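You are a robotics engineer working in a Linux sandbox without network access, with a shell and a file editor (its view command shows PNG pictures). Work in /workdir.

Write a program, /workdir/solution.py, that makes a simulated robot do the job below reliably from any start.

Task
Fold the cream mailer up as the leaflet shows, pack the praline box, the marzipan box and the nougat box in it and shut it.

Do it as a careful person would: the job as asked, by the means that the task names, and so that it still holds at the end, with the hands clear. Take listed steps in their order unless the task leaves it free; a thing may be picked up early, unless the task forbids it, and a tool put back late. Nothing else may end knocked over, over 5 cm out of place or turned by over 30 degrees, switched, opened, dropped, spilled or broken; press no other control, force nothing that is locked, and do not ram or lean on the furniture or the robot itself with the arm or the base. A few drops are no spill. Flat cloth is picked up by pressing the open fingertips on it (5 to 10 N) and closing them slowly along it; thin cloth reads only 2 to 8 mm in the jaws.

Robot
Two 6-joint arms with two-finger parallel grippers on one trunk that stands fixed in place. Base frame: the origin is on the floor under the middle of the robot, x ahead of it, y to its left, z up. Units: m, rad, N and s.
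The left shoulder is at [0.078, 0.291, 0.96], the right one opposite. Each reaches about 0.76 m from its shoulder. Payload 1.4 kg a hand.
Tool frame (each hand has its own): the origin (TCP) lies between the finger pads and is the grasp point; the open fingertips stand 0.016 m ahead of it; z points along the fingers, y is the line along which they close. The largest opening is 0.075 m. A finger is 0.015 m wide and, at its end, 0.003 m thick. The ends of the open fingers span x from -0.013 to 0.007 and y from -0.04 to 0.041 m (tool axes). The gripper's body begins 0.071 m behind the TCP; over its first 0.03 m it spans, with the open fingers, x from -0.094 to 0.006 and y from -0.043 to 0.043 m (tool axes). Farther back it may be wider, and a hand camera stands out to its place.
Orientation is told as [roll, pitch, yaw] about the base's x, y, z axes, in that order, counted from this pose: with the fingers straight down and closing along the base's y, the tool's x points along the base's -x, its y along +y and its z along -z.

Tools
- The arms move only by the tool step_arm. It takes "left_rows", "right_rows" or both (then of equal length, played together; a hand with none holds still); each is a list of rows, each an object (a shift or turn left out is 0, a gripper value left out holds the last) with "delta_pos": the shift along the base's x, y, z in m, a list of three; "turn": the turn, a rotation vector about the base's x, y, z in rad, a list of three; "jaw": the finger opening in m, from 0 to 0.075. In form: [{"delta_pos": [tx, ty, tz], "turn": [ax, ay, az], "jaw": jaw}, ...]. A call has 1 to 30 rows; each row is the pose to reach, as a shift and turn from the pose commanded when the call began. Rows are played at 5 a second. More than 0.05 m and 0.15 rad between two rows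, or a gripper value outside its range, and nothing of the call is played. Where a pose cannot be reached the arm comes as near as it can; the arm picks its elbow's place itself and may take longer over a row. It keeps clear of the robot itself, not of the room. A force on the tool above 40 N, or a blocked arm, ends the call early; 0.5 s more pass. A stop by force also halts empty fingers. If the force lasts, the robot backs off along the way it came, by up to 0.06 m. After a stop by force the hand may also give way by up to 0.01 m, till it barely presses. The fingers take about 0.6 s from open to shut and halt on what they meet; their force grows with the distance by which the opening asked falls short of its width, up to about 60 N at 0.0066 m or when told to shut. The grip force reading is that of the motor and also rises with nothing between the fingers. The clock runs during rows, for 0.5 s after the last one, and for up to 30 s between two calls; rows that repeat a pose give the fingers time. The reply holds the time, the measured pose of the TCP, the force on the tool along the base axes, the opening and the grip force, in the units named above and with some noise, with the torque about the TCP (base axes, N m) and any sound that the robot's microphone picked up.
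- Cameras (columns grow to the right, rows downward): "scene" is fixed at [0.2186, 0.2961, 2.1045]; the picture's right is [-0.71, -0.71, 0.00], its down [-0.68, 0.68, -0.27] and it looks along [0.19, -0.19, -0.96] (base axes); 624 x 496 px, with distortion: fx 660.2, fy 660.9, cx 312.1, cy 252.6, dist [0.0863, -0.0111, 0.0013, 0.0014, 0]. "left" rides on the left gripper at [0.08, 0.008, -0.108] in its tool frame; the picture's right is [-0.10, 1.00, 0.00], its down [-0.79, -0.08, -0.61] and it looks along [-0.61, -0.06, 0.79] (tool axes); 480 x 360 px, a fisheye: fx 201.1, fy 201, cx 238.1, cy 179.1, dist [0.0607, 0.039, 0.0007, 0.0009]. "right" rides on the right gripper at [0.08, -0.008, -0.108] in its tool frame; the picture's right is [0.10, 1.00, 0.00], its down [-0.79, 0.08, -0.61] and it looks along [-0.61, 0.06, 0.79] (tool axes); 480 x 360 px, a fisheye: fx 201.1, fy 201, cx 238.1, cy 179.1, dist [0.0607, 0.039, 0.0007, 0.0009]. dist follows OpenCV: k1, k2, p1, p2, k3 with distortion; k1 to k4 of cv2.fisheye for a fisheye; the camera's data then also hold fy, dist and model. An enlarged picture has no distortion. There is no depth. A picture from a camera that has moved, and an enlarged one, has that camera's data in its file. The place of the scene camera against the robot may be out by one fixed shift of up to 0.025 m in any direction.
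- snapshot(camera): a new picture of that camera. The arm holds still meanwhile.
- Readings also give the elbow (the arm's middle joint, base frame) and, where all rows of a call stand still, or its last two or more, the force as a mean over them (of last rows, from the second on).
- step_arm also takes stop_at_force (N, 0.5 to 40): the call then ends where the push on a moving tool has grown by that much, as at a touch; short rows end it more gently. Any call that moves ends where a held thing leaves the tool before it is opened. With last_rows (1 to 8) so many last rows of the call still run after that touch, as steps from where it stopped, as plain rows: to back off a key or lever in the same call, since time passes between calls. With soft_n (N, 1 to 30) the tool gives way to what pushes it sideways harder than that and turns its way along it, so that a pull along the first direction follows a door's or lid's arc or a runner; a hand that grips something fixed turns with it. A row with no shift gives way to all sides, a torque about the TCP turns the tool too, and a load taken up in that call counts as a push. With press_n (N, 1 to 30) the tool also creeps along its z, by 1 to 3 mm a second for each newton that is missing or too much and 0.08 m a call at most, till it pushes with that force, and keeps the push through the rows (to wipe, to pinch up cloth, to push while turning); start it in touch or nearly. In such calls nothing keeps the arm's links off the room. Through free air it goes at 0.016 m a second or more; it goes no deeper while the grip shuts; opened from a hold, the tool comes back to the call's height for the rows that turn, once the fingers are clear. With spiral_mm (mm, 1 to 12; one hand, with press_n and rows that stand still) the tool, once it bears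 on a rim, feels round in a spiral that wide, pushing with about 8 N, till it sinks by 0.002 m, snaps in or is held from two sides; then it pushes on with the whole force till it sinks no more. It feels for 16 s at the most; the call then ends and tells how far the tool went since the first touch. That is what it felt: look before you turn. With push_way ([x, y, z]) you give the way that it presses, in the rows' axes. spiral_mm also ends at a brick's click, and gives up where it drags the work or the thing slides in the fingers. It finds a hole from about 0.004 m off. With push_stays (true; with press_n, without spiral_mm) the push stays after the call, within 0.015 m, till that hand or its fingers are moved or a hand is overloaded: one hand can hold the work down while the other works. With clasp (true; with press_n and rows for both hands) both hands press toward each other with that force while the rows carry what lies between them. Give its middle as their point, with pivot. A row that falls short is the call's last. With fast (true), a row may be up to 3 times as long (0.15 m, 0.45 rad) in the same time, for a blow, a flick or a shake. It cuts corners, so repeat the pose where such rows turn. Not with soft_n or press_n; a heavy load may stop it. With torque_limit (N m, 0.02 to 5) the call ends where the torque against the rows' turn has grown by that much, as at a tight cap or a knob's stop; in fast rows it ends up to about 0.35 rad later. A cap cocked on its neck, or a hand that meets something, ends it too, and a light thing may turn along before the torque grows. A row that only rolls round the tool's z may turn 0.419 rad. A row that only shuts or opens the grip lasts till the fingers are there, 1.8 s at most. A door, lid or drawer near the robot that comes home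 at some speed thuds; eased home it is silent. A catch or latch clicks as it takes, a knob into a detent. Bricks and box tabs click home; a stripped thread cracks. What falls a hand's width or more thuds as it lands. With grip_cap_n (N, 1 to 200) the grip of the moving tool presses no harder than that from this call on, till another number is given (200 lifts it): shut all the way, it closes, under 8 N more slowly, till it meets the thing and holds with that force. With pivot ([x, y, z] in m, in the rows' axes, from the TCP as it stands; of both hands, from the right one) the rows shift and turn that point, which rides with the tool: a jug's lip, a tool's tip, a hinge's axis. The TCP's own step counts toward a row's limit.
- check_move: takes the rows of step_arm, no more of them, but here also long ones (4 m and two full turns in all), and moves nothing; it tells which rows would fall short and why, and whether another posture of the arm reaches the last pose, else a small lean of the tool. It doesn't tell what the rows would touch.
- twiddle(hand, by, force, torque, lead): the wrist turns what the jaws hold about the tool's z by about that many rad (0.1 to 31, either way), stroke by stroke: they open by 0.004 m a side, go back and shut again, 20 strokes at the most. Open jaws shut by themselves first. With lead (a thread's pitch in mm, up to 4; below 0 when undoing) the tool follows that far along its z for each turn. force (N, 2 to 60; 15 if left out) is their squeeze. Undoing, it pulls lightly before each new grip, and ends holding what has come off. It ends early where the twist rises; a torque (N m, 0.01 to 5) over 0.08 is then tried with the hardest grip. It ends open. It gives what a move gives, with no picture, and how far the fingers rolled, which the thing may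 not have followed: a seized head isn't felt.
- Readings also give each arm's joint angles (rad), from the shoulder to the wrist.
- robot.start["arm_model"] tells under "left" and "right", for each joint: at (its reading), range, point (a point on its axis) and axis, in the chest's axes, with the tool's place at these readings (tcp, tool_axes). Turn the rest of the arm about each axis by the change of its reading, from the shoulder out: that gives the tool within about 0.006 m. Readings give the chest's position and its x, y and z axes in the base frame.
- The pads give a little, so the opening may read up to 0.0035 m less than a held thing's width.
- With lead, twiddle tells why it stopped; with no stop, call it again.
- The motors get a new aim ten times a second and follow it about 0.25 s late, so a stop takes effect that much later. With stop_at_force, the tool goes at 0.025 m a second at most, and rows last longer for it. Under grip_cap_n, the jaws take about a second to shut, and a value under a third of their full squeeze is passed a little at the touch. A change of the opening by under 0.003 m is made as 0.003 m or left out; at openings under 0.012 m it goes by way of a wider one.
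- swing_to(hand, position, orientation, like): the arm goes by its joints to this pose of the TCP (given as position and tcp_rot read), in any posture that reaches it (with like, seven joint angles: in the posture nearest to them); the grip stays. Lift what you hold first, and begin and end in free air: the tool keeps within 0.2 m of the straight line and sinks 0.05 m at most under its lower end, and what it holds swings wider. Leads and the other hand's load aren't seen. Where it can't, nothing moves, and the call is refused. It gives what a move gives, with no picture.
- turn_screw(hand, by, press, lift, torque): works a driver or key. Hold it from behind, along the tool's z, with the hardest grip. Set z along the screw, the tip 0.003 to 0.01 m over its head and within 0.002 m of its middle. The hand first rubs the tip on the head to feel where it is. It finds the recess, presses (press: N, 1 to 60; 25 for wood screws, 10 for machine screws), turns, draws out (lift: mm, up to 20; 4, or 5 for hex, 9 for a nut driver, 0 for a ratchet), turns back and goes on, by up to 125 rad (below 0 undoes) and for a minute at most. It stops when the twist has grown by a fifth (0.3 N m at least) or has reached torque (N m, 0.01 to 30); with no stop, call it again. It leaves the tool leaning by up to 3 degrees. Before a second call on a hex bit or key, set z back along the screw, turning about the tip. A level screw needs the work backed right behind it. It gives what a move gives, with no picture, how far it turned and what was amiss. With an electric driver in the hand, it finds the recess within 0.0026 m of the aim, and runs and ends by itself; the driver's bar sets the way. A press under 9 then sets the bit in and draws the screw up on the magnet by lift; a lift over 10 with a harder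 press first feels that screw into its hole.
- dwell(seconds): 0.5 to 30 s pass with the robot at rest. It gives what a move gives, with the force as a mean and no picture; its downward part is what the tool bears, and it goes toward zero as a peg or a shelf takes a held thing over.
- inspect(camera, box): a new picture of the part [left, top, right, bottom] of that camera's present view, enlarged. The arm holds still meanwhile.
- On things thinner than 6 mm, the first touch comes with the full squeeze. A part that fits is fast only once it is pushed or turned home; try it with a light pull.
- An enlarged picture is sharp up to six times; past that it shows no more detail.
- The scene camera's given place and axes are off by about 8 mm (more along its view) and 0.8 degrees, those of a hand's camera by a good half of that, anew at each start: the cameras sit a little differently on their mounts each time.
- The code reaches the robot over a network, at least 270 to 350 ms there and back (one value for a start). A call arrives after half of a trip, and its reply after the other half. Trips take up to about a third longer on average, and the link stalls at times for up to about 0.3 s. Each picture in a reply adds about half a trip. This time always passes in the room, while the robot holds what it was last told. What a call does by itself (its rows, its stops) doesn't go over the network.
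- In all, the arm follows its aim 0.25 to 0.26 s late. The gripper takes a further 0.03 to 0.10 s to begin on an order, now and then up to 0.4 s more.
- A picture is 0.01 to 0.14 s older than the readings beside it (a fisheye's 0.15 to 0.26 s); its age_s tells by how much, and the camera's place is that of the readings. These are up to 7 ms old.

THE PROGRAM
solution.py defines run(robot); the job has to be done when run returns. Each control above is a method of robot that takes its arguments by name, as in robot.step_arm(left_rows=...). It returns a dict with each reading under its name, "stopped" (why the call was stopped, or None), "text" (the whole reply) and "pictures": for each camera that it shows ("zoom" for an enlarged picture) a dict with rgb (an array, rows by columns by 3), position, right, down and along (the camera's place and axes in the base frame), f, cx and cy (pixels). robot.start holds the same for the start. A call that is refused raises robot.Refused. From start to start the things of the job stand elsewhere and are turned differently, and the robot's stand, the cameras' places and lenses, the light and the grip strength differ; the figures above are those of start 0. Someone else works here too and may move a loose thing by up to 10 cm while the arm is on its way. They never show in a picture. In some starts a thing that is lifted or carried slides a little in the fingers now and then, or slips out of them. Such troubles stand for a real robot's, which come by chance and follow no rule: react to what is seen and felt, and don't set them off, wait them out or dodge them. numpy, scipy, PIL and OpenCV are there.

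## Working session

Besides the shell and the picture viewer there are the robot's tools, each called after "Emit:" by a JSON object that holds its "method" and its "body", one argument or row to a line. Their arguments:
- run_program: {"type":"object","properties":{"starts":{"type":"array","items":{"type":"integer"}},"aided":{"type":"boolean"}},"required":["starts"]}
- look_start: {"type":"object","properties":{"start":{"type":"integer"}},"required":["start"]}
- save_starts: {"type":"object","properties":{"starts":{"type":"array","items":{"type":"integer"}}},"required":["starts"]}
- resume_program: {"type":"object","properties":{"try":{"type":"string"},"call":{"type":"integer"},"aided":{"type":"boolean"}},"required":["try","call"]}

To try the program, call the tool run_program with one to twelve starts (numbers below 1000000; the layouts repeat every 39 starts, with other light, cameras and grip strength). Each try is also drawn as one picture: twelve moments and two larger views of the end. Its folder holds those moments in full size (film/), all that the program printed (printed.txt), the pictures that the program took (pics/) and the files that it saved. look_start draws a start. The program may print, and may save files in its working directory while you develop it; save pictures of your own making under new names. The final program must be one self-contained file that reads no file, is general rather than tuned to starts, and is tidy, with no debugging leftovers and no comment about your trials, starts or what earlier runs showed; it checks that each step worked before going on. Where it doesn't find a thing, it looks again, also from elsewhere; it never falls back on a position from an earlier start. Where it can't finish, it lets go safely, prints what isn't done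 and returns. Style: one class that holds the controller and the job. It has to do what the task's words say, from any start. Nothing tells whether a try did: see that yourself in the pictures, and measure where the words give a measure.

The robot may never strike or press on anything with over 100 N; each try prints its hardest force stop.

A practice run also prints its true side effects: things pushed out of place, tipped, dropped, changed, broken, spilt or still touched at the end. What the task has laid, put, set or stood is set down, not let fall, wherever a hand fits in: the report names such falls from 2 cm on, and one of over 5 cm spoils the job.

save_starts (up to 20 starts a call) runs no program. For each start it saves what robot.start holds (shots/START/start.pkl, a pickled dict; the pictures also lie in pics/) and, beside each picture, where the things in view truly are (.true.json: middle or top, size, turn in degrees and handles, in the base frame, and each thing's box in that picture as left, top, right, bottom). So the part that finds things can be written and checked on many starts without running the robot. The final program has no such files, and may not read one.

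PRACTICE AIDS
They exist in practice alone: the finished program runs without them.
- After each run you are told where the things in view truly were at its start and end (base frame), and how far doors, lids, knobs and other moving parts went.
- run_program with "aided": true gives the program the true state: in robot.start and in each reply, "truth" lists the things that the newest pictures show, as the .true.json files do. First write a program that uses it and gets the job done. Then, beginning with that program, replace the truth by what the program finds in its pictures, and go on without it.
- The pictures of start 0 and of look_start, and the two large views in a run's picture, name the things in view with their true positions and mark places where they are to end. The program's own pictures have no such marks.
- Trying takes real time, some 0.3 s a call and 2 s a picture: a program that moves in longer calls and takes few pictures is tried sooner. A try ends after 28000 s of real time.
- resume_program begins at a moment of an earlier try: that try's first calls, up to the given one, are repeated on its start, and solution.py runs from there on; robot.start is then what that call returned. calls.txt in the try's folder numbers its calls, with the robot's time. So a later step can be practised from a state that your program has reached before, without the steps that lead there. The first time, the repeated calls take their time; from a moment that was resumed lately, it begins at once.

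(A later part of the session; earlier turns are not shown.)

```bash
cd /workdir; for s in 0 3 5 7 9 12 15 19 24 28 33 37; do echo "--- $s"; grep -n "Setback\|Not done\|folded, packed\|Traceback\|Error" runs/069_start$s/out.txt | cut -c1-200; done
```

```text
--- 0
86:Not done: rolling the right side up, and all that follows it.
--- 3
31:Setback in raising the front wall: stopped in row 3 (right hand): the arm was blocked (hand on something outside); the commanded pose is now the measured one.
38:Setback in raising the front wall: stopped in row 3 (right hand): the arm was blocked (hand on something outside); the commanded pose is now the measured one.
108:Not done: rolling the right side up, and all that follows it.
--- 5
105:mar>mar 0.72 nou>nou 0.76 Setback in packing the marzipan box: stopped in row 6 (right hand): the force on the tool passed its limit at 50 N (the readings are from after the stop); the commanded p
122:nou>nou 0.75 Setback in packing the nougat box: stopped in row 6 (right hand): the force on the tool passed its limit at 44 N (the readings are from after the stop); the commanded pose is now the 
130:nou>nou 0.75 Setback in packing the nougat box: stopped in row 6 (right hand): the force on the tool passed its limit at 45 N (the readings are from after the stop); the commanded pose is now the 
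138:nou>nou 0.75 Setback in packing the nougat box: stopped in row 6 (right hand): the force on the tool passed its limit at 48 N (the readings are from after the stop); the commanded pose is now the 
184:The mailer is folded, packed and shut.
--- 7
143:The mailer is folded, packed and shut.
--- 9
96:Not done: rolling the right side up, and all that follows it.
--- 12
96:Setback in packing the marzipan box: the right hand cannot reach [ 0.6 -0.2  1. ].
104:mar>mar 0.72 nou>nou 0.74 Setback in packing the marzipan box: the fingers have come down on the marzipan box.
157:Not done: folding the right wing, and all that follows it.
--- 15
89:pra>pra 0.45 mar>mar 0.71 nou>nou 0.71 pra>mar 0.70 Setback in packing the praline box: the praline box is not where it was.
160:The mailer is folded, packed and shut.
--- 19
87:pra>pra 0.55 mar>mar 0.64 nou>nou 0.73 Setback in packing the praline box: the fingers have come down on the praline box.
95:pra>pra 0.54 mar>mar 0.62 nou>nou 0.73 Setback in packing the praline box: the fingers have come down on the praline box.
103:pra>pra 0.53 mar>mar 0.63 nou>nou 0.73 Setback in packing the praline box: the fingers have come down on the praline box.
111:pra>pra 0.55 mar>mar 0.63 nou>nou 0.74 Setback in packing the praline box: the fingers have come down on the praline box.
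113:Not done: packing the praline box, and all that follows it.
--- 24
7:Setback in raising the wing: the hands cannot both reach the blank.
10:Setback in raising the wing: the hands cannot both reach the blank.
13:Setback in raising the wing: the hands cannot both reach the blank.
16:Setback in raising the wing: the hands cannot both reach the blank.
18:Not done: raising the wing, and all that follows it.
--- 28
89:Not done: rolling the right side up, and all that follows it.
--- 33
145:The mailer is folded, packed and shut.
--- 37
82:pra>pra 0.73 mar>mar 0.71 nou>nou 0.78 Setback in packing the praline box: the fingers have come down on the praline box.
92:Setback in packing the praline box: the praline box is not in the hand.
100:pra>pra 0.64 mar>mar 0.57 nou>nou 0.76 Setback in packing the praline box: the fingers have come down on the praline box.
110:Setback in packing the praline box: the praline box is not in the hand.
112:Not done: packing the praline box, and all that follows it.
```

```bash
cd /workdir; cat dev/t.sh; for s in 0 9; do echo "--- $s"; awk '/turning the right front ear/{f=1} f' runs/069_start$s/out.txt | cut -c1-260 | head -42; done
```

```text
#!/bin/bash
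# t.sh START from to [width] : lines of run 068 (or $R) without latched panels
sed -n "$2,$3p" runs/${R:-068}_start$1/out.txt | sed -E 's/ (RFE|LFE|RBE|LBE|ROW|LOW|RWT|LWT|RIW|LIW|FW|BW)=?[-0-9+?]+//g; s/the commanded pose is now.*//' | cut -c1-${4:-170}
--- 0
== #147 526s turning the right front ear in
swing right front ear 78,-18,60 78,-18,60 78,-18,60 79,-0,62 78,18,60 78,18,60 78,18,60 78,18,60
#149 r fit70 412,118,-89 e-14,-1,-0 FW86-1 RBE-39+1? BW82+1 LBE-39+2 L-30-0?
#155 peak 156 549s r=48,-36,37 e=-1,1,1 r=0 F=0.0,-0.8,-0.2 w=0   | 411,118,-90 RFE=156 FW=86 RBE=-39 BW=82 LBE=-39 L=-30?
#158 r fit89 411,118,-90 e-11,1,1 RFE87-3 FW86+0 RBE-39+1? BW82-1 LBE-39+2 L-30-0
== #158 559s turning the right back ear in
swing right back ear 64,-0,77 64,19,75 64,19,75 64,19,75 64,0,77 64,-19,75 64,-19,75 64,-19,75 46,-39,80 46,-39,80
#160 r fit88 411,118,-90 e-13,-0,1 RFE87-3? FW86-0 RBE-39+1 BW82+0 LBE-39+2 L-30-2?
#169 peak 156,77 587s r=71,65,36 e=22,24,-3 r=6 F=-6.2,-3.7,-4.0 w=0   | 404,126,-87 RFE=87 FW=89 RBE=60 BW=88 LBE=-39? L=-30 RLW=-14
#172 r fit85 393,115,-91 e-10,0,0 RFE87-2 FW89+0 RBE30+71? BW91-2 LBE-39+2 L-30+2 RLW-6+3
== #172 596s rolling the right side up
roll (-15, -15, 28)
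#177 peak  611s r=200,-12,28 e=1,3,0 r=1 F=-0.3,-0.1,0.2 w=0   | 397,117,-90 tilt8 RFE=87 FW=90 ROW=2 RBE=30 LOW=3 BW=90 LWT=5 LBE=-39 L=-30? RLW=-6?
#180 peak 90,88,72 625s r=57,-11,35 e=-6,4,11 r=2 F=1.1,0.5,-4.3 w=33   | 399,119,-90 tilt1 RFE=89 FW=90 ROW=89 RWT=47 RIW=99 RBE=89 BW=72 LBE=-32 L=-30? RLW=-6?
#181 peak  629s r=85,-11,31 e=-0,4,20 r=1 F=-2.4,1.7,-14.3 w=8   | 399,119,-90 tilt1 RFE=90 FW=90 ROW=90 RWT=54 RIW=124 RBE=90 BW=72 LBE=-32 L=-30? RLW=-6?
#182 peak  633s r=80,-15,1 e=-5,0,-5 r=1 F=1.3,-0.7,-16.7 w=23   | 400,118,-90 tilt1 RFE=90 FW=89 ROW=90 RWT=50 RIW=116 RBE=89 BW=73 LBE=-29 L=-30? RLW=-6?
#185 r fit57 398,111,-91 e-9,-6,0 tilt3 RFE87-3 FW88+0 ROW89-37? RWT43-4? RIW70-10 RBE89+11? BW79+3 LBE-31-6 L-31+3 RLW-6+3?
== #185 643s rolling the right side up
swing back 91,16,39 91,16,39
#188 r fit46 398,111,-91 e-8,-1,-0 tilt3 RFE87-3 FW88+0 ROW89-39? RWT30+10 RIW70-10 RBE75+25 BW79+1 LBE-31-6 L-31+1? RLW-5+3
#193 peak 98 667s r=122,71,111 e=-1,-2,2 r=0 F=0.7,0.4,0.9 w=0   | 400,112,-90 tilt3 RFE=87? FW=89 ROW=44 RWT=30 RIW=70 RBE=75 LOW=3 BW=79 LBE=-32 L=-31? RLW=5
#196 r fit67 400,112,-90 e-11,-2,1 tilt3 RFE87-3 FW90-1 ROW44+4? RWT30+9? RIW70-11 RBE71+29? BW75+2 LBE-32-4 L-33+2 RLW-6+12?
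roll (-5, -15, 20)
#201 peak  690s r=98,-3,81 e=-1,2,-0 r=0 F=1.7,-1.0,0.5 w=70   | 400,112,-90 tilt3 RFE=87 FW=90 ROW=43 RWT=31 RIW=74 RBE=71 LOW=3 BW=76 LBE=-32? L=-33? RLW=-6
#204 peak 90,88,72 703s r=65,-3,25 e=1,2,1 r=0 F=1.3,0.0,-1.6 w=28   | 400,116,-90 RFE=90 FW=88 ROW=90 RWT=42 RIW=121 RBE=90 BW=79 LBE=-32? L=-33? RLW=-6
#205 peak  707s r=83,-3,20 e=-2,2,9 r=1 F=-0.6,0.5,-8.7 w=8   | 400,116,-90 RFE=90 FW=88 ROW=90 RWT=57 RIW=122 RBE=90 BW=80 LBE=-32? L=-33? RLW=-6
#206 peak  711s r=84,-5,16 e=-2,-0,10 r=0 F=-0.9,1.1,-23.8 w=8   | 400,116,-90 RFE=90 FW=88 ROW=90 RWT=59 RIW=121 RBE=90 BW=80 LBE=-32? L=-33? RLW=-6
#209 r fit82 398,114,-91 e-9,-2,1 RFE87-2 FW88+0 ROW54-8? RWT32+10? RIW72-9 RBE80+21? BW80-1 LBE-31-5 L-32+0 RLW-6+9?
== #209 721s rolling the right side up
swing back 91,-0,41 91,16,39
#211 r fit68 399,114,-91 e-11,-1,0 RFE87-2 FW88+1 ROW54-11? RWT31+11 RIW72-10 RBE78+23 BW80-1 LBE-31-5 L-32+1? RLW-6+6
#216 peak 98 740s r=123,73,111 e=-0,1,1 r=0 F=-0.7,1.2,-0.2 w=0   | 400,115,-90 RFE=87? FW=88 ROW=39 RWT=31 RIW=72 RBE=76 BW=82 LBE=-31 L=-32? RLW=27
#219 r fit87 400,116,-90 e-11,-0,1 RFE87-1 FW88+0 ROW39-2? RWT31+11? RIW72-10? RBE72+28 BW79+0 LBE-32-5 L-27-1 RLW5+1?
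roll (-5, -15, 20)
#224 peak  762s r=108,-4,74 e=-1,1,-2 r=0 F=1.8,-0.6,1.1 w=68   | 400,116,-90 RFE=87 FW=88 ROW=39 RWT=31 RIW=72 RBE=72 BW=79 LBE=-32? L=-27? RLW=5
#227 peak 90,88,72 775s r=69,-6,23 e=5,-1,-1 r=1 F=1.1,-0.1,-0.2 w=28   | 399,116,-90 RFE=90 FW=88 ROW=90 RWT=48 RIW=115 RBE=89 BW=79 LBE=-32? L=-27? RLW=5
#228 peak  778s r=88,-5,18 e=2,0,7 r=1 F=-1.2,0.9,-9.6 w=8   | 399,116,-90 RFE=90 FW=88 ROW=90 RWT=58 RIW=121 RBE=90 BW=80 LBE=-32? L=-27? RLW=5
#229 peak  783s r=88,-7,14 e=3,-2,8 r=1 F=-1.2,1.2,-24.0 w=8   | 399,116,-90 RFE=90 FW=88 ROW=90 RWT=60 RIW=120 RBE=90 BW=80 LBE=-32? L=-27? RLW=5
#232 r fit81 399,116,-90 e-8,-2,-0 RFE87-1 FW88+0 ROW56-10? RWT33+9? RIW73-9 RBE80+20? BW80-0 LBE-31-5 L-28+0 RLW5+1?
== #232 793s rolling the right side up
swing back 91,16,39 91,16,39
#234 r fit75 399,116,-90 e-8,-3,-0 RFE87-1 FW88+1 ROW56-13? RWT32+9 RIW72-10 RBE78+22 BW80-1 LBE-31-5 L-28+1? RLW5+0
--- 9
== #167 572s turning the right front ear in
swing right front ear 64,-19,75 64,-19,75 64,-19,75 79,0,62 78,18,60 78,18,60 78,18,60 78,18,60
#169 r fit66 379,115,-88 e-4,4,-0 FW86-0 BW80-1 LBE-38+1 L-29+2? RBE-39+2?
#174 peak 156 594s r=52,-38,33 e=3,-2,-3 r=1 F=0.6,0.0,0.5 w=0   | 378,114,-89 FW=86 RFE=48 BW=80 LBE=-38 L=-29? RBE=-39
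#177 r fit80 378,114,-89 e-3,2,0 FW86+1 RFE43-2 BW80-0 LBE-38+1 L-29-0 RBE-39+1?
== #177 603s turning the right front ear in
swing right front ear 64,19,75 64,19,75 64,19,75 64,19,75 64,19,75 64,19,75
#179 r fit78 378,114,-89 e-3,-1,-0 FW86-0 RFE43-2 BW80-0 LBE-38+1 L-29+1? RBE-39+2
#184 peak 156 622s r=53,-37,33 e=2,-3,-2 r=0 F=0.3,-0.7,0.5 w=0   | 378,114,-89 FW=86 RFE=160 BW=80 LBE=-38 L=-29? RBE=-39
#187 r fit84 378,114,-89 e-3,1,0 FW86+1 RFE88-2 BW80-0 LBE-38+1 L-29-0 RBE-39+1?
== #187 631s turning the right back ear in
swing right back ear 47,-0,88 47,20,86 47,20,86 64,19,75 64,0,77 64,-19,75 64,-19,75 64,-19,75 46,-39,80 46,-39,80
  tight way right 73.0
#189 r fit79 378,114,-89 e-5,-1,0 FW86+1 RFE88-1? BW80+0 LBE-38+1 L-29-1 RBE-39+1
#198 peak 156,77 665s r=71,65,34 e=22,23,-4 r=6 F=-8.8,-3.1,-7.1 w=0   | 376,122,-86 FW=88 RFE=88 BW=93 LBE=-38? L=-29 RLW=-14 RBE=59
#201 r fit81 365,111,-90 e-3,2,0 FW88+1 RFE88-1 BW91-1 LBE-38+1 L-29+1 RLW-6+4 RBE30+71?
== #201 674s rolling the right side up
roll (-15, -15, 36)
#207 peak  690s r=200,-14,37 e=1,1,1 r=0 F=-1.3,0.5,0.0 w=0   | 367,113,-89 tilt8 FW=89 RFE=88 LOW=3 ROW=3 LWT=5 BW=89 RWT=2 LBE=-38 L=-29? RLW=-6? RBE=30 RIW=2
#210 peak 90,88,72 704s r=59,-11,34 e=-4,4,11 r=1 F=0.5,0.7,-5.5 w=36   | 370,115,-89 tilt2 FW=90 RFE=89 ROW=89 BW=67 RWT=46 LBE=-30 L=-29? RLW=-6? RBE=89 RIW=100
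#211 peak  708s r=82,-11,32 e=-3,4,21 r=1 F=-2.6,2.0,-16.1 w=20   | 370,115,-89 tilt2 FW=90 RFE=90 ROW=90 BW=68 RWT=45 LBE=-29 L=-29? RLW=-6? RBE=89 RIW=116
#212 peak  712s r=81,-15,19 e=-4,-0,13 r=1 F=-1.6,1.7,-26.7 w=31   | 372,113,-90 tilt1 FW=88 RFE=89 ROW=89 BW=68 RWT=41 LBE=-21 L=-29? RLW=-6? RBE=89 RIW=110
   stumble stopped in row 22 (right hand): the held thing left the tool; the comm
#218 r fit79 367,111,-90 e-2,-1,-1 FW88+1 RFE88+0 ROW64-21? BW77+1 RWT31+6? LBE-30-6 L-29-1 RLW-6+4? RBE73+28 RIW69-14?
== #218 726s rolling the right side up
swing back 91,-16,39 91,16,39
#220 r fit75 367,111,-90 e-4,-3,-1 FW88+1 RFE88+0 ROW64-22? BW77+1 RWT28+8 LBE-30-7 L-29-1? RLW-6+4 RBE73+28 RIW65-10
#222 peak 98 741s r=124,72,109 e=1,-1,-1 r=0 F=-1.0,0.1,0.6 w=0   | 368,111,-90 FW=88 RFE=88? ROW=30 BW=81 RWT=28 LBE=-31 L=-29? RLW=28 RBE=70 RIW=64
#225 r fit74 368,112,-90 e-5,-3,1 FW89+1 RFE88+2 ROW30+3? BW80+1 RWT28+8? LBE-31-6 L-25-2 RLW5+1? RBE70+32 RIW64-9?
roll (-15, -8, 20)
#230 peak  766s r=122,-15,78 e=-0,0,-0 r=0 F=-0.2,-0.0,0.4 w=70   | 368,112,-90 FW=89 RFE=88 ROW=33 BW=80 RWT=28 LBE=-31? L=-25? RLW=5 RBE=70 RIW=64
#233 peak 90,88,72 778s r=62,-15,48 e=-2,0,25 r=1 F=-1.3,1.6,-11.6 w=29   | 368,112,-90 FW=89 RFE=92 ROW=90 BW=78 RWT=9 LBE=-31? L=-25? RLW=5 RBE=89 RIW=126
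#234 peak  782s r=86,-14,25 e=1,1,14 r=0 F=-1.8,0.8,-12.2 w=8   | 368,112,-90 FW=89 RFE=90 ROW=90 BW=79 RWT=57 LBE=-31? L=-25? RLW=5 RBE=90 RIW=123
#235 peak  786s r=87,-16,2 e=2,-1,-4 r=0 F=0.2,-0.2,-18.7 w=9   | 368,112,-90 FW=89 RFE=90 ROW=90 BW=80 RWT=59 LBE=-31 L=-25? RLW=5? RBE=90 RIW=120
#238 r fit73 368,111,-90 e-2,-2,0 FW89+1 RFE88+3 ROW57-11? BW80+0 RWT33+8? LBE-31-6 L-26-2 RLW5+0? RBE81+21? RIW71-9
== #238 797s rolling the right side up
swing back 91,-16,39 91,16,39
#240 r fit68 368,111,-90 e-3,-2,0 FW89+1 RFE88+3 ROW57-12? BW80+1 RWT32+9 LBE-31-6 L-26-1? RLW5+0 RBE78+24 RIW71-9
#242 peak 98 812s r=124,63,112 e=0,-2,-1 r=1 F=-1.2,0.2,0.3 w=0   | 368,111,-90 FW=89 RFE=88? ROW=38 BW=84 RWT=32 LBE=-31 L=-26? RLW=32 RBE=77 RIW=71
#245 r fit83 369,111,-90 e-4,0,1 FW89+1 RFE88+2 ROW38-1? BW84+1 RWT32+9? LBE-31-6 L-25-1 RLW6+2? RBE77+25 RIW71-10?
roll (-15, -15, 20)
#250 peak  836s r=109,-13,75 e=-1,2,-0 r=0 F=1.5,-0.6,0.5 w=69   | 369,111,-90 FW=89 RFE=88 ROW=38 BW=84 RWT=32 LBE=-31? L=-25? RLW=5 RBE=77 RIW=71
```

```bash
cd /workdir; export OMP_NUM_THREADS=1; cat dev/log.py; cat dev/ang.py; python3 dev/log.py 069_start0 160 171 r q 2>&1 | cut -c1-250
```

```text
import sys; sys.path.insert(0,'/workdir/dev')
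from replay import *
# usage: log.py run first last [l|r|lr] [q]
d,L=load(sys.argv[1]); a,b=int(sys.argv[2]),int(sys.argv[3]); ims=[]; hands=[h for h in HANDS if h[0] in (sys.argv[4] if len(sys.argv)>4 else 'lr')]
for e in L:
    if not a<=e['call']<=b: continue
    J=job_at(d,e,X); J.fresh=set(e['T'])
    if e['name']=='step_arm':
        J.reading=dict(J.reading,**e['reply']); o=''
        for h in hands:
            p,R=J.pose(h); q=J.read_joints(h); qs=J.inverse(h,*e['sent'][h],q)[0]; at=e['last'][h]['at']; pd,Rd=J.true_pose(h,e['last'][h]['q'])
            Lv=J.leverage(h,dict(q=q,at=at)); F=np.linalg.lstsq(Lv[:,:3]/np.sqrt(STIFFNESS)[:,None],(qs-q)*np.sqrt(STIFFNESS),rcond=None)[0]@J.basis()
            o+=f" {h[0]}={g(J.local(p+R@at))} e={g((p+R@at-pd-Rd@at)@J.basis()*1000)} F={g(F)} ft={g(-np.array(J.reading[h+'_ft_force'])@J.basis())} w={J.reading[h+'_width']*1000:.0f}"
            if 'q' in sys.argv: o+=f" q={g(q*100)} d={g((qs-q)*1000)}"
        print(e['call'],o,'STOP' if e['reply']['stopped'] else '',J.truth() if 'n' not in sys.argv else '')
    elif e['name']=='snapshot' and e['cam'] in HANDS:
        v=J.make_view(e['cam'],picture(e)); ims.append(overlay(J,v,2,title=str(e['call'])))
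    elif e['name']=='inspect': ims.append(np.ascontiguousarray(picture(e)['rgb'])); cv2.putText(ims[-1],str(e['call']),(4,14),0,.5,(255,255,0),1,cv2.LINE_AA)
if ims: sheet(ims,min(3,len(ims)),560)
import sys; sys.path.insert(0,'/workdir/dev')
from replay import *
d,L=load(sys.argv[1]); a,b=int(sys.argv[2]),int(sys.argv[3]); t=0; old=None
pick=sys.argv[4].split(',') if len(sys.argv)>4 else None
for e in L:
    t=e['reply'].get('clock',t)
    if a<=e['call']<=b and e['name'][:4] in('step','dwel'):
        T=e['reply'].get('truth',[]); s=' '.join(f"{short(x['name'])}={x['now']:.0f}" for x in T if abs(x.get('now',0))>1 and (not pick or short(x['name']) in pick))
        r=e['reply']; w=f"w={r['left_width']*1000:.0f},{r['right_width']*1000:.0f} g={r['left_grip_force']:.0f},{r['right_grip_force']:.0f}"
        if s!=old: print(e['call'],f'{t:.0f}',s,w,'CLICK' if 'click' in r['text'] else '')
        old=s
161  r=103,100,29 e=-1,-1,0 F=-2,1,-2 ft=-1,4,-2 w=0 q=36,116,120,48,92,150 d=4,14,-7,-13,7,7  411,118,-90 RFE=87 FW=86 RBE=-39 BW=82 LBE=-39 L=-30
162  r=126,61,31 e=1,-2,-3 F=2,-1,2 ft=1,-3,2 w=0 q=32,119,114,77,83,138 d=-2,-23,12,3,-5,-9  411,118,-90 RFE=87 FW=86 RBE=3 BW=89 LBE=-39 L=-30
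163  r=121,37,36 e=-1,3,1 F=0,-1,1 ft=0,-4,2 w=0 q=36,99,153,41,88,147 d=9,-20,12,7,2,2  411,118,-90 RFE=87 FW=86 RBE=33 BW=94 LBE=-39 L=-30
164  r=105,36,41 e=7,20,5 F=-3,-2,1 ft=-3,-2,3 w=0 q=45,80,196,-25,109,168 d=31,-19,2,5,-35,3  411,118,-90 RFE=87 FW=86 RBE=53 BW=93 LBE=-39 L=-30
165  r=83,52,45 e=17,28,4 F=-5,-3,1 ft=-5,-5,1 w=0 q=55,77,193,-25,132,174 d=52,-17,5,-11,-63,10  404,120,-89 RFE=87 FW=88 RBE=40 BW=94 LBE=-39 L=-30 RLW=-2
166  r=73,67,39 e=23,25,1 F=-11,3,-8 ft=-11,2,-5 w=0 q=62,79,185,-18,153,176 d=48,27,-19,-19,-69,7  404,125,-87 RFE=87 FW=89 RBE=61 BW=87 LBE=-39 L=-30 RLW=-11
167  r=72,66,39 e=23,25,1 F=-12,3,-10 ft=-11,1,-7 w=0 q=62,79,185,-18,153,176 d=47,43,-8,-7,-91,-5  404,126,-87 RFE=87 FW=89 RBE=61 BW=87 LBE=-39 L=-30 RLW=-11
168  r=71,67,37 e=22,26,-2 F=-11,1,-10 ft=-11,0,-8 w=0 q=61,80,185,-19,152,176 d=49,48,2,20,-103,-16  404,126,-87 RFE=87 FW=89 RBE=61 BW=87 LBE=-39 L=-30 RLW=-12
169  r=71,65,36 e=22,24,-3 F=-10,-0,-10 ft=-9,-1,-9 w=0 q=61,80,185,-19,151,175 d=52,52,13,47,-106,-17  404,126,-87 RFE=87 FW=89 RBE=60 BW=88 LBE=-39 L=-30 RLW=-14
170  r=134,12,78 e=0,-0,-2 F=4,-2,4 ft=2,-1,2 w=0 q=38,63,205,-9,101,159 d=-3,-22,9,11,-7,-5  393,114,-91 tilt1 RFE=87 FW=89 ROW=-2 RBE=30 BW=91 LBE=-39 L=-30 RLW=-6
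171  r=156,-22,240 e=-0,0,-0 F=1,-1,3 ft=-0,1,2 w=75 q=43,22,177,61,107,58 d=6,-18,-10,8,8,-4  393,114,-91 RFE=87 FW=89 ROW=-2 RBE=30 BW=91 LBE=-39 L=-30 RLW=-6
```

```bash
cd /workdir; for s in 3 28; do echo "--- $s"; awk '/raising the back wall/{f=1} f' runs/069_start$s/out.txt | cut -c1-230 | awk '/rolling the right/{n++} n<2' ; done; grep -A6 "turning the right back ear" runs/069_start{5,7,12,15,19,33,37}/out.txt | grep "peak\|swing" | cut -c1-250
```

```text
--- 3
== #93 247s raising the back wall
back 156.9090909090909 [113. 196.   0.] [-1.  0.  0.] [ -0. -42.   4.]
#97 r fit84 335,298,-110 e-1,-0,1 RLW48-5
#101 peak 157,-57,-14,-61,-61 284s r=113,-8,120 e=1,2,15 r=4 F=-6.7,-0.7,-11.4 w=2   | 333,299,-110 BW=138 RBE=-6 RLW=-14 L=-34
#102 peak 15 288s r=113,-8,119 e=1,1,14 r=4 F=-7.0,-0.6,-11.5 w=2   | 333,299,-110 BW=138 RBE=-7 RLW=-14 L=-35
#103 peak 20 292s r=112,-10,118 e=1,0,12 r=4 F=-6.9,-0.4,-11.9 w=2   | 333,299,-110 BW=141 RBE=-13 RLW=-14 L=-38
#104 peak 25 296s r=113,-10,116 e=1,-0,11 r=4 F=-7.2,-0.4,-12.1 w=2   | 333,299,-110 BW=143 RBE=-17 RLW=-14 L=-40
#105 peak 30 302s r=113,-11,115 e=1,-1,10 r=3 F=-6.8,-0.2,-12.0 w=2   | 333,299,-110 BW=144 RBE=-21 RLW=-14 L=-42
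#106 peak 157,-57,-14,-61,-61 330s r=112,-11,115 e=0,-1,10 r=4 F=-6.2,-0.2,-11.9 w=2   | 333,300,-110 BW=144 RBE=-21 RLW=-14 L=-41
#112 l fit78 402,241,-100 e2,1,1 BW78+6 RBE-9-3 L-18-9 LBE-9-8?
crease [ 420.  240. -102.] 67.5 [-65. -82.   4.] [-20.4 -34.   91.8]
#116 peak 68 375s r=116,-112,191 e=-0,1,-10 r=2 F=6.3,-4.2,4.0 w=2   | 372,238,-105 tilt54 BW=92 RBE=-9 RLW=-4 L=-18 LBE=-9 FW=53
#123 lr fit85 405,239,-99 e-0,4,1 BW80+2? RBE-9-1 L-20-3 LBE-9-1 FW21-2?
== #123 397s raising the front wall
front [0.4 0.9 0. ] 76 118 hold [ 64. -22.   4.] [ 38.9 -16.9  90.6]
   stumble stopped in row 19 (right hand): the arm was blocked (hand on something
   stumble stopped in row 3 (right hand): the arm was blocked (hand on something 
   stumble stopped in row 3 (right hand): the arm was blocked (hand on something 
Setback in raising the front wall: stopped in row 3 (right hand): the arm was blocked (hand on something outside); the commanded pose is now the measured one.
#144 rl fit83 408,243,-99 e1,3,0 BW80+1? RBE-9-1 L-20-2 LBE-9-1 FW21-2?
== #144 437s raising the front wall
front [0.3 1.  0. ] 76 118 hold [ 64. -22.   4.] [ 54.2 -16.4  82.4]
   stumble stopped in row 19 (right hand): the arm was blocked (hand on something
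   stumble stopped in row 3 (right hand): the arm was blocked (hand on something 
   stumble stopped in row 3 (right hand): the arm was blocked (hand on something 
Setback in raising the front wall: stopped in row 3 (right hand): the arm was blocked (hand on something outside); the commanded pose is now the measured one.
#165 rl fit82 408,244,-100 e2,4,1 BW79+1? RBE-9-1 L-20-1 LBE-9-1? FW21-2?
== #165 476s raising the front wall
front [0.3 1.  0. ] 76 118 hold [ 64. -22.   4.] [ 54.2 -16.4  82.4]
#169 l fit76 409,246,-100 e2,1,1 BW79-1 RBE-9-2 L-20+1 LBE-9-0? FW21-1
#171 peak 76 499s l=-32,-75,49 e=-2,-7,-1 r=2 F=0.3,3.9,-0.7 w=32  ['stops so far: 8'] | 410,245,-100 BW=79 RBE=-9 L=-20? LBE=-9? FW=68
#176 peak  518s l=-31,-33,42 e=-1,0,2 r=1 F=0.1,-0.7,-6.5 w=2  ['stops so far: 8'] | 412,245,-100 BW=74 RBE=-9? L=-20 LBE=-9 FW=118
   sweep front 20.7 62 -> 67 14.6
#182 lr fit82 411,244,-100 e1,4,0 BW74+1? RBE-9-1 L-20-1 LBE-9-1? FW64+3?
== #182 533s holding the front wall for the right side
#185 l fit69 411,244,-100 e2,3,0 BW74-1 RBE-9-2 L-20+2 LBE-9-3 FW64-3
  tight way left 102.0
#194 lr fit81 407,139,-90 e3,2,0 BW73+1? RBE-9-1 L-20-1? LBE-9-1 FW61-0?
side [395. 150. -90.] [ -51.3 -103.9    0. ] [0.7 0.7 0. ]
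#196 l fit57 407,139,-90 e3,0,-0 BW73+1 RBE-9-2? L-20+4 LBE-9-1 FW61+3
#205 r fit87 393,148,-91 e1,4,1 BW72+0 RBE-9-1? L-20-1 LBE-9-2 FW87+1
== #205 635s turning the right front ear in
swing right front ear 64,-19,75 64,-19,75 64,-19,75 78,18,60 78,18,60 78,18,60 78,18,60 78,18,60
#207 r fit66 393,148,-91 e-2,5,1 BW72-0 RBE-9+2? L-20-0? LBE-9-2 FW87+0
#212 peak 156 655s r=49,-35,36 e=-1,0,1 r=0 F=-0.4,-0.7,-0.4 w=0  ['stops so far: 8'] | 394,150,-90 BW=72 RBE=-9 L=-20? LBE=-9 FW=87 RFE=158
#215 r fit86 394,150,-91 e0,4,1 BW72+0 RBE-9-1? L-20-1 LBE-9-2 FW87+1 RFE84-1
== #215 665s turning the right back ear in
swing right back ear 88,-32,34 91,-16,39 91,-16,39 91,-16,39 91,-16,39 62,-37,69 44,-59,68 44,-59,68
#217 r fit50 394,150,-91 e1,3,1 BW72+2 RBE-9-2 L-20-2? LBE-9-1? FW87+0 RFE84+0
#223 peak 156,74 689s r=51,42,38 e=1,-0,-1 r=0 F=-0.3,0.3,0.0 w=0  ['stops so far: 8'] | 393,150,-91 BW=64 RBE=152 L=-20 LBE=-9? FW=87 RFE=84
#226 r fit84 393,150,-91 e0,4,1 BW64+1 RBE83-2 L-20-2 LBE-9-2 FW87+1 RFE84-1
== #226 700s rolling the right side up
swing back 84,-48,24 91,-16,39 91,16,39
#228 r fit61 393,150,-91 e0,2,1 BW64-0 RBE83-3 L-20+1? LBE-9-1 FW87+1 RFE84-1?
#231 peak 98 716s r=123,63,115 e=-0,0,0 r=0 F=0.1,-0.5,0.2 w=0  ['stops so far: 8'] | 393,151,-90 BW=91 RBE=83 RLW=18 L=-20 LBE=-9 FW=87 RFE=84?
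#234 r fit85 393,151,-90 e-0,4,0 BW82+0 RBE83-2 RLW11-3? L-20-1 LBE-9-1 FW87+1 RFE84-0
roll (-15, -15, 36)
#239 peak  742s r=201,-14,34 e=2,1,-2 r=0 F=-1.8,0.4,-0.6 w=0  ['stops so far: 8'] | 394,153,-90 tilt9 BW=81 RBE=83 RLW=11? L=-20? ROW=2 LBE=-9 FW=88 RFE=84 LWT=6 LOW=3
#242 peak 90,88,72 756s r=65,-13,27 e=2,2,4 r=0 F=1.0,0.1,-2.3 w=35  ['stops so far: 8'] | 391,153,-90 BW=81 RBE=89 RLW=11 L=-20? ROW=89 RWT=63 LBE=-9? RIW=95 FW=88 RFE=89
#243 peak  760s r=87,-12,21 e=3,3,10 r=1 F=-1.2,0.5,-9.7 w=8  ['stops so far: 8'] | 391,153,-90 BW=81 RBE=90 RLW=11 L=-20? ROW=90 RWT=64 LBE=-9? RIW=116 FW=88 RFE=90
#244 peak  764s r=89,-14,18 e=4,1,12 r=1 F=-1.3,0.8,-24.2 w=8  ['stops so far: 8'] | 391,153,-90 BW=81 RBE=90 RLW=11 L=-20? ROW=90 RWT=64 LBE=-9? RIW=116 FW=88 RFE=90
#247 r fit83 391,153,-90 e2,2,-0 BW81+1 RBE83-2? RLW11-1? L-20-2 ROW57-6? RWT37+4? LBE-9-1 RIW69-6 FW88+1 RFE85-0
--- 28
== #89 241s raising the back wall
back 162.0 [114.5 159.    0. ] [-0.9 -0.4  0. ] [-30. -34.   4.]
#93 r fit87 332,196,-111 e5,1,0 RLW48-1
#100 peak 162,-62,-15,-75,-75 283s r=114,-8,73 e=1,-4,9 r=2 F=-10.1,0.0,-17.5 w=2   | 329,196,-112 RBE=-46 BW=152 RLW=-17 L=-51
#101 peak 15 287s r=114,-10,69 e=1,-6,5 r=3 F=-8.6,0.3,-16.8 w=2   | 329,196,-112 RBE=-61 BW=156 RLW=-18 L=-55
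#102 peak 162,-62,-15,-75,-75 316s r=114,-10,68 e=1,-6,4 r=3 F=-6.1,0.4,-14.8 w=2   | 329,196,-112 RBE=-67 BW=158 RLW=-18 L=-57 LBE=-67
#108 l fit96 409,201,-93 e7,1,0 RBE-38+0 BW87+0 L-28-1 LBE-38+0?
crease [420. 200. -92.] 75.0 [-40. -82.   4.] [-37.3 -48.6  79. ]
#112 peak 75 357s r=113,-116,156 e=-2,-2,-2 r=1 F=4.5,-4.7,3.6 w=2   | 371,194,-99 tilt62 RBE=-38 BW=97 RLW=-7 FW=62 L=-24 LBE=-38
#119 lr fit87 407,192,-86 e6,3,0 RBE-38+1 BW90+0? FW23-2? L-29-0 LBE-38+1
== #119 379s raising the front wall
front [0.3 1.  0. ] 76 112 hold [ 64. -12.   4.] [ 53.3 -32.3  78.2]
#123 l fit79 408,194,-86 e8,-0,0 RBE-38-1 BW89-1 FW23-1 L-29+0 LBE-38+1?
#125 peak 76 405s l=-33,-75,48 e=-3,-7,-2 r=1 F=-0.1,2.5,3.0 w=32   | 412,194,-88 RBE=-38 BW=88 RLW=2 FW=64 L=-29 LBE=-38?
#130 peak  423s l=-31,-33,47 e=-1,4,4 r=2 F=0.5,-0.7,-5.6 w=3   | 414,195,-87 RBE=-38 BW=88 RLW=2? FW=110 L=-29 LBE=-38
#137 lr fit85 411,195,-86 e6,3,-0 RBE-38+0? BW87+0? FW60-0? L-29-0 LBE-38+1
== #137 441s holding the front wall for the right side
#140 l fit61 411,195,-86 e5,1,0 RBE-38+0 BW87-0 FW60+6 L-29+3 LBE-38+1?
#148 lr fit86 426,182,-90 e7,2,-0 RBE-38+1 BW86-0? FW61-0? L-29-0 LBE-38+1
side [395. 190. -90.] [ -43.3 -101.8    0. ] [0.6 0.8 0. ]
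#150 l fit70 426,182,-90 e7,-0,-1 RBE-38+1? BW86-2 FW61+3 L-29+2 LBE-38+1
#157 r fit83 394,187,-91 e4,3,0 RBE-38+1? BW83-1 FW86+0 L-30+0 LBE-38+1
== #157 530s turning the right front ear in
swing right front ear 78,-18,60 78,-18,60 78,-18,60 79,-0,62 78,18,60 78,18,60 78,18,60 78,18,60
#159 r fit69 394,187,-91 e3,4,-0 RBE-38+3? BW83+0 FW86+1 L-30+0? LBE-38+1
#164 peak 156 554s r=50,-37,35 e=1,-1,-1 r=1 F=-0.9,-0.7,-0.5 w=0   | 394,187,-91 RBE=-38 BW=83 RFE=157 RLW=2? FW=86 L=-30? LBE=-38
#167 r fit82 394,187,-91 e7,2,0 RBE-38+1? BW83-0 RFE84-3 FW86+0 L-30+0 LBE-38+1
== #167 566s turning the right back ear in
swing right back ear 91,16,39 91,16,39 91,16,39 91,16,39 91,-16,39 91,-16,39 91,-16,39 62,-37,69 24,-61,76 24,-61,76
#170 r fit76 394,187,-91 e1,7,0 RBE-38-0 BW83+0 RFE84-5 FW86-1 L-30+1? LBE-38+1?
#180 peak 156,77 600s r=81,52,30 e=31,12,-9 r=6 F=-6.4,0.8,-3.6 w=0   | 387,196,-88 RBE=102 BW=80 RFE=84 RLW=94 FW=88 L=-32 LBE=-38?
#183 r fit71 387,195,-89 e4,4,1 RBE57+37 BW82-1 RFE84-3 RLW50-51? FW88-3 L-32+1 LBE-38+1
== #183 611s rolling the right side up
swing back 91,16,39 91,16,39
#185 r fit75 387,195,-89 e4,2,0 RBE57+37 BW82-0 RFE84-2 RLW50-51 FW88-2 L-32+1 LBE-38+1
#190 peak 98 630s r=121,74,116 e=-2,0,7 r=1 F=0.8,-0.5,0.8 w=0   | 387,195,-89 RBE=57 BW=82 RFE=84 RLW=50 FW=88 L=-32 LBE=-38
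#193 r fit74 387,195,-89 e4,3,0 RBE57+37 BW82-0 RFE84-0 RLW50-44? FW88+0 L-32-1 LBE-38+1
roll (-15, -15, 28)
#200 peak  657s r=204,-21,26 e=5,-6,-2 r=1 F=-1.6,0.0,-1.2 w=0   | 387,195,-90 tilt6 RBE=57 ROW=3 BW=83 RFE=84 RLW=49? FW=88 L=-32? LBE=-38? LOW=3 LWT=3
#203 peak 90,88,72 671s r=59,-11,33 e=-4,4,10 r=1 F=1.5,0.0,-2.8 w=35   | 388,198,-89 RBE=89 ROW=88 BW=80 RWT=75 RIW=74 RFE=89 RLW=49 FW=88 L=-32? LBE=-38?
#204 peak  675s r=86,-12,25 e=1,3,14 r=1 F=-1.1,0.5,-9.3 w=8   | 388,198,-89 RBE=90 ROW=90 BW=81 RWT=70 RIW=110 RFE=90 RLW=47 FW=88 L=-32? LBE=-38?
#205 peak  679s r=88,-15,2 e=3,0,-4 r=0 F=0.4,-0.7,-17.4 w=9   | 388,198,-89 RBE=90 ROW=90 BW=82 RWT=69 RIW=111 RFE=90 RLW=38 FW=88 L=-32? LBE=-38?
#208 r fit78 388,198,-89 e6,1,-0 RBE80+14? ROW53-6? BW82-0 RWT41+1? RIW66-2 RFE84-1 RLW38-33? FW88+1 L-32-0 LBE-37-0
runs/069_start5/out.txt-swing right back ear 47,-0,88 47,20,86 47,20,86 64,19,75 64,0,77 64,-19,75 64,-19,75 64,-19,75 62,-37,69 62,-37,69
runs/069_start5/out.txt-#212 peak 156,77 710s r=49,42,39 e=-1,1,0 r=0 F=0.4,0.5,0.9 w=0   | 402,152,-90 BW=81 LBE=-41? L=-31 RBE=165 FW=86 RFE=83
runs/069_start7/out.txt-swing right back ear 64,-0,77 64,19,75 64,19,75 64,19,75 64,0,77 64,-19,75 64,-19,75 64,-19,75 62,-37,69 62,-37,69
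runs/069_start7/out.txt-#170 peak 156,77 582s r=47,39,39 e=-2,-2,1 r=0 F=-0.9,1.0,-0.1 w=0   | 399,118,-89 LBE=-40? FW=86 BW=81 L=-31 RBE=160 RFE=84
runs/069_start7/out.txt-swing back 91,-0,41 91,16,39
runs/069_start12/out.txt-swing right back ear 91,16,39 91,16,39 91,16,39 91,0,41 76,-35,54 78,-18,60 64,-19,75 62,-37,69 62,-37,69
runs/069_start12/out.txt-#177 peak 156,77 616s r=49,42,39 e=-0,2,1 r=0 F=0.6,-0.4,1.3 w=0   | 404,108,-90 FW=86 RFE=84 BW=80 RBE=168 LBE=-36? L=-29 RLW=3
runs/069_start12/out.txt-swing back 91,-0,41 91,16,39
runs/069_start15/out.txt-swing right back ear 47,-0,88 47,20,86 47,20,86 64,0,77 64,-19,75 64,-19,75 64,-19,75 64,-19,75 64,-19,75 62,-37,69
runs/069_start15/out.txt-#198 peak 156,77 673s r=49,40,39 e=-0,-1,0 r=1 F=0.2,0.5,0.8 w=0   | 390,193,-90 FW=86 LBE=-38? BW=80 RFE=83 RBE=162 L=-29 RLW=2
runs/069_start15/out.txt-swing back 91,16,39 91,16,39
runs/069_start19/out.txt-swing right back ear 64,19,75 64,19,75 64,19,75 64,19,75 64,0,77 64,-19,75 64,-19,75 64,-19,75 62,-37,69 62,-37,69
runs/069_start19/out.txt-#180 peak 156,77 585s r=51,41,36 e=2,1,-2 r=1 F=-0.4,1.0,0.1 w=0   | 408,112,-89 FW=87 LBE=-39? RFE=88 BW=80 L=-31 RBE=161 RLW=-2
runs/069_start19/out.txt-swing back 91,-0,41 91,16,39
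runs/069_start33/out.txt-swing right back ear 64,19,75 64,19,75 64,19,75 64,19,75 64,0,77 64,-19,75 64,-19,75 64,-19,75 46,-39,80 46,-39,80
runs/069_start33/out.txt-#210 peak 156,77 732s r=49,42,40 e=-0,1,1 r=0 F=-0.2,0.5,0.2 w=0   | 397,112,-90 LBE=-40? BW=80 FW=87 L=-29 RBE=164 RFE=89
runs/069_start33/out.txt-swing back 91,16,39 91,16,39
runs/069_start37/out.txt-swing right back ear 47,-0,88 47,20,86 47,20,86 64,19,75 64,0,77 64,-19,75 64,-19,75 64,-19,75 46,-39,80 46,-39,80
runs/069_start37/out.txt-#168 peak 156,77 573s r=48,42,39 e=-1,0,1 r=0 F=-1.3,1.2,-0.6 w=0   | 396,121,-89 FW=85 RFE=90 BW=80 LBE=-39? L=-30 RBE=165
runs/069_start37/out.txt-swing back 91,-0,41 91,16,39
```

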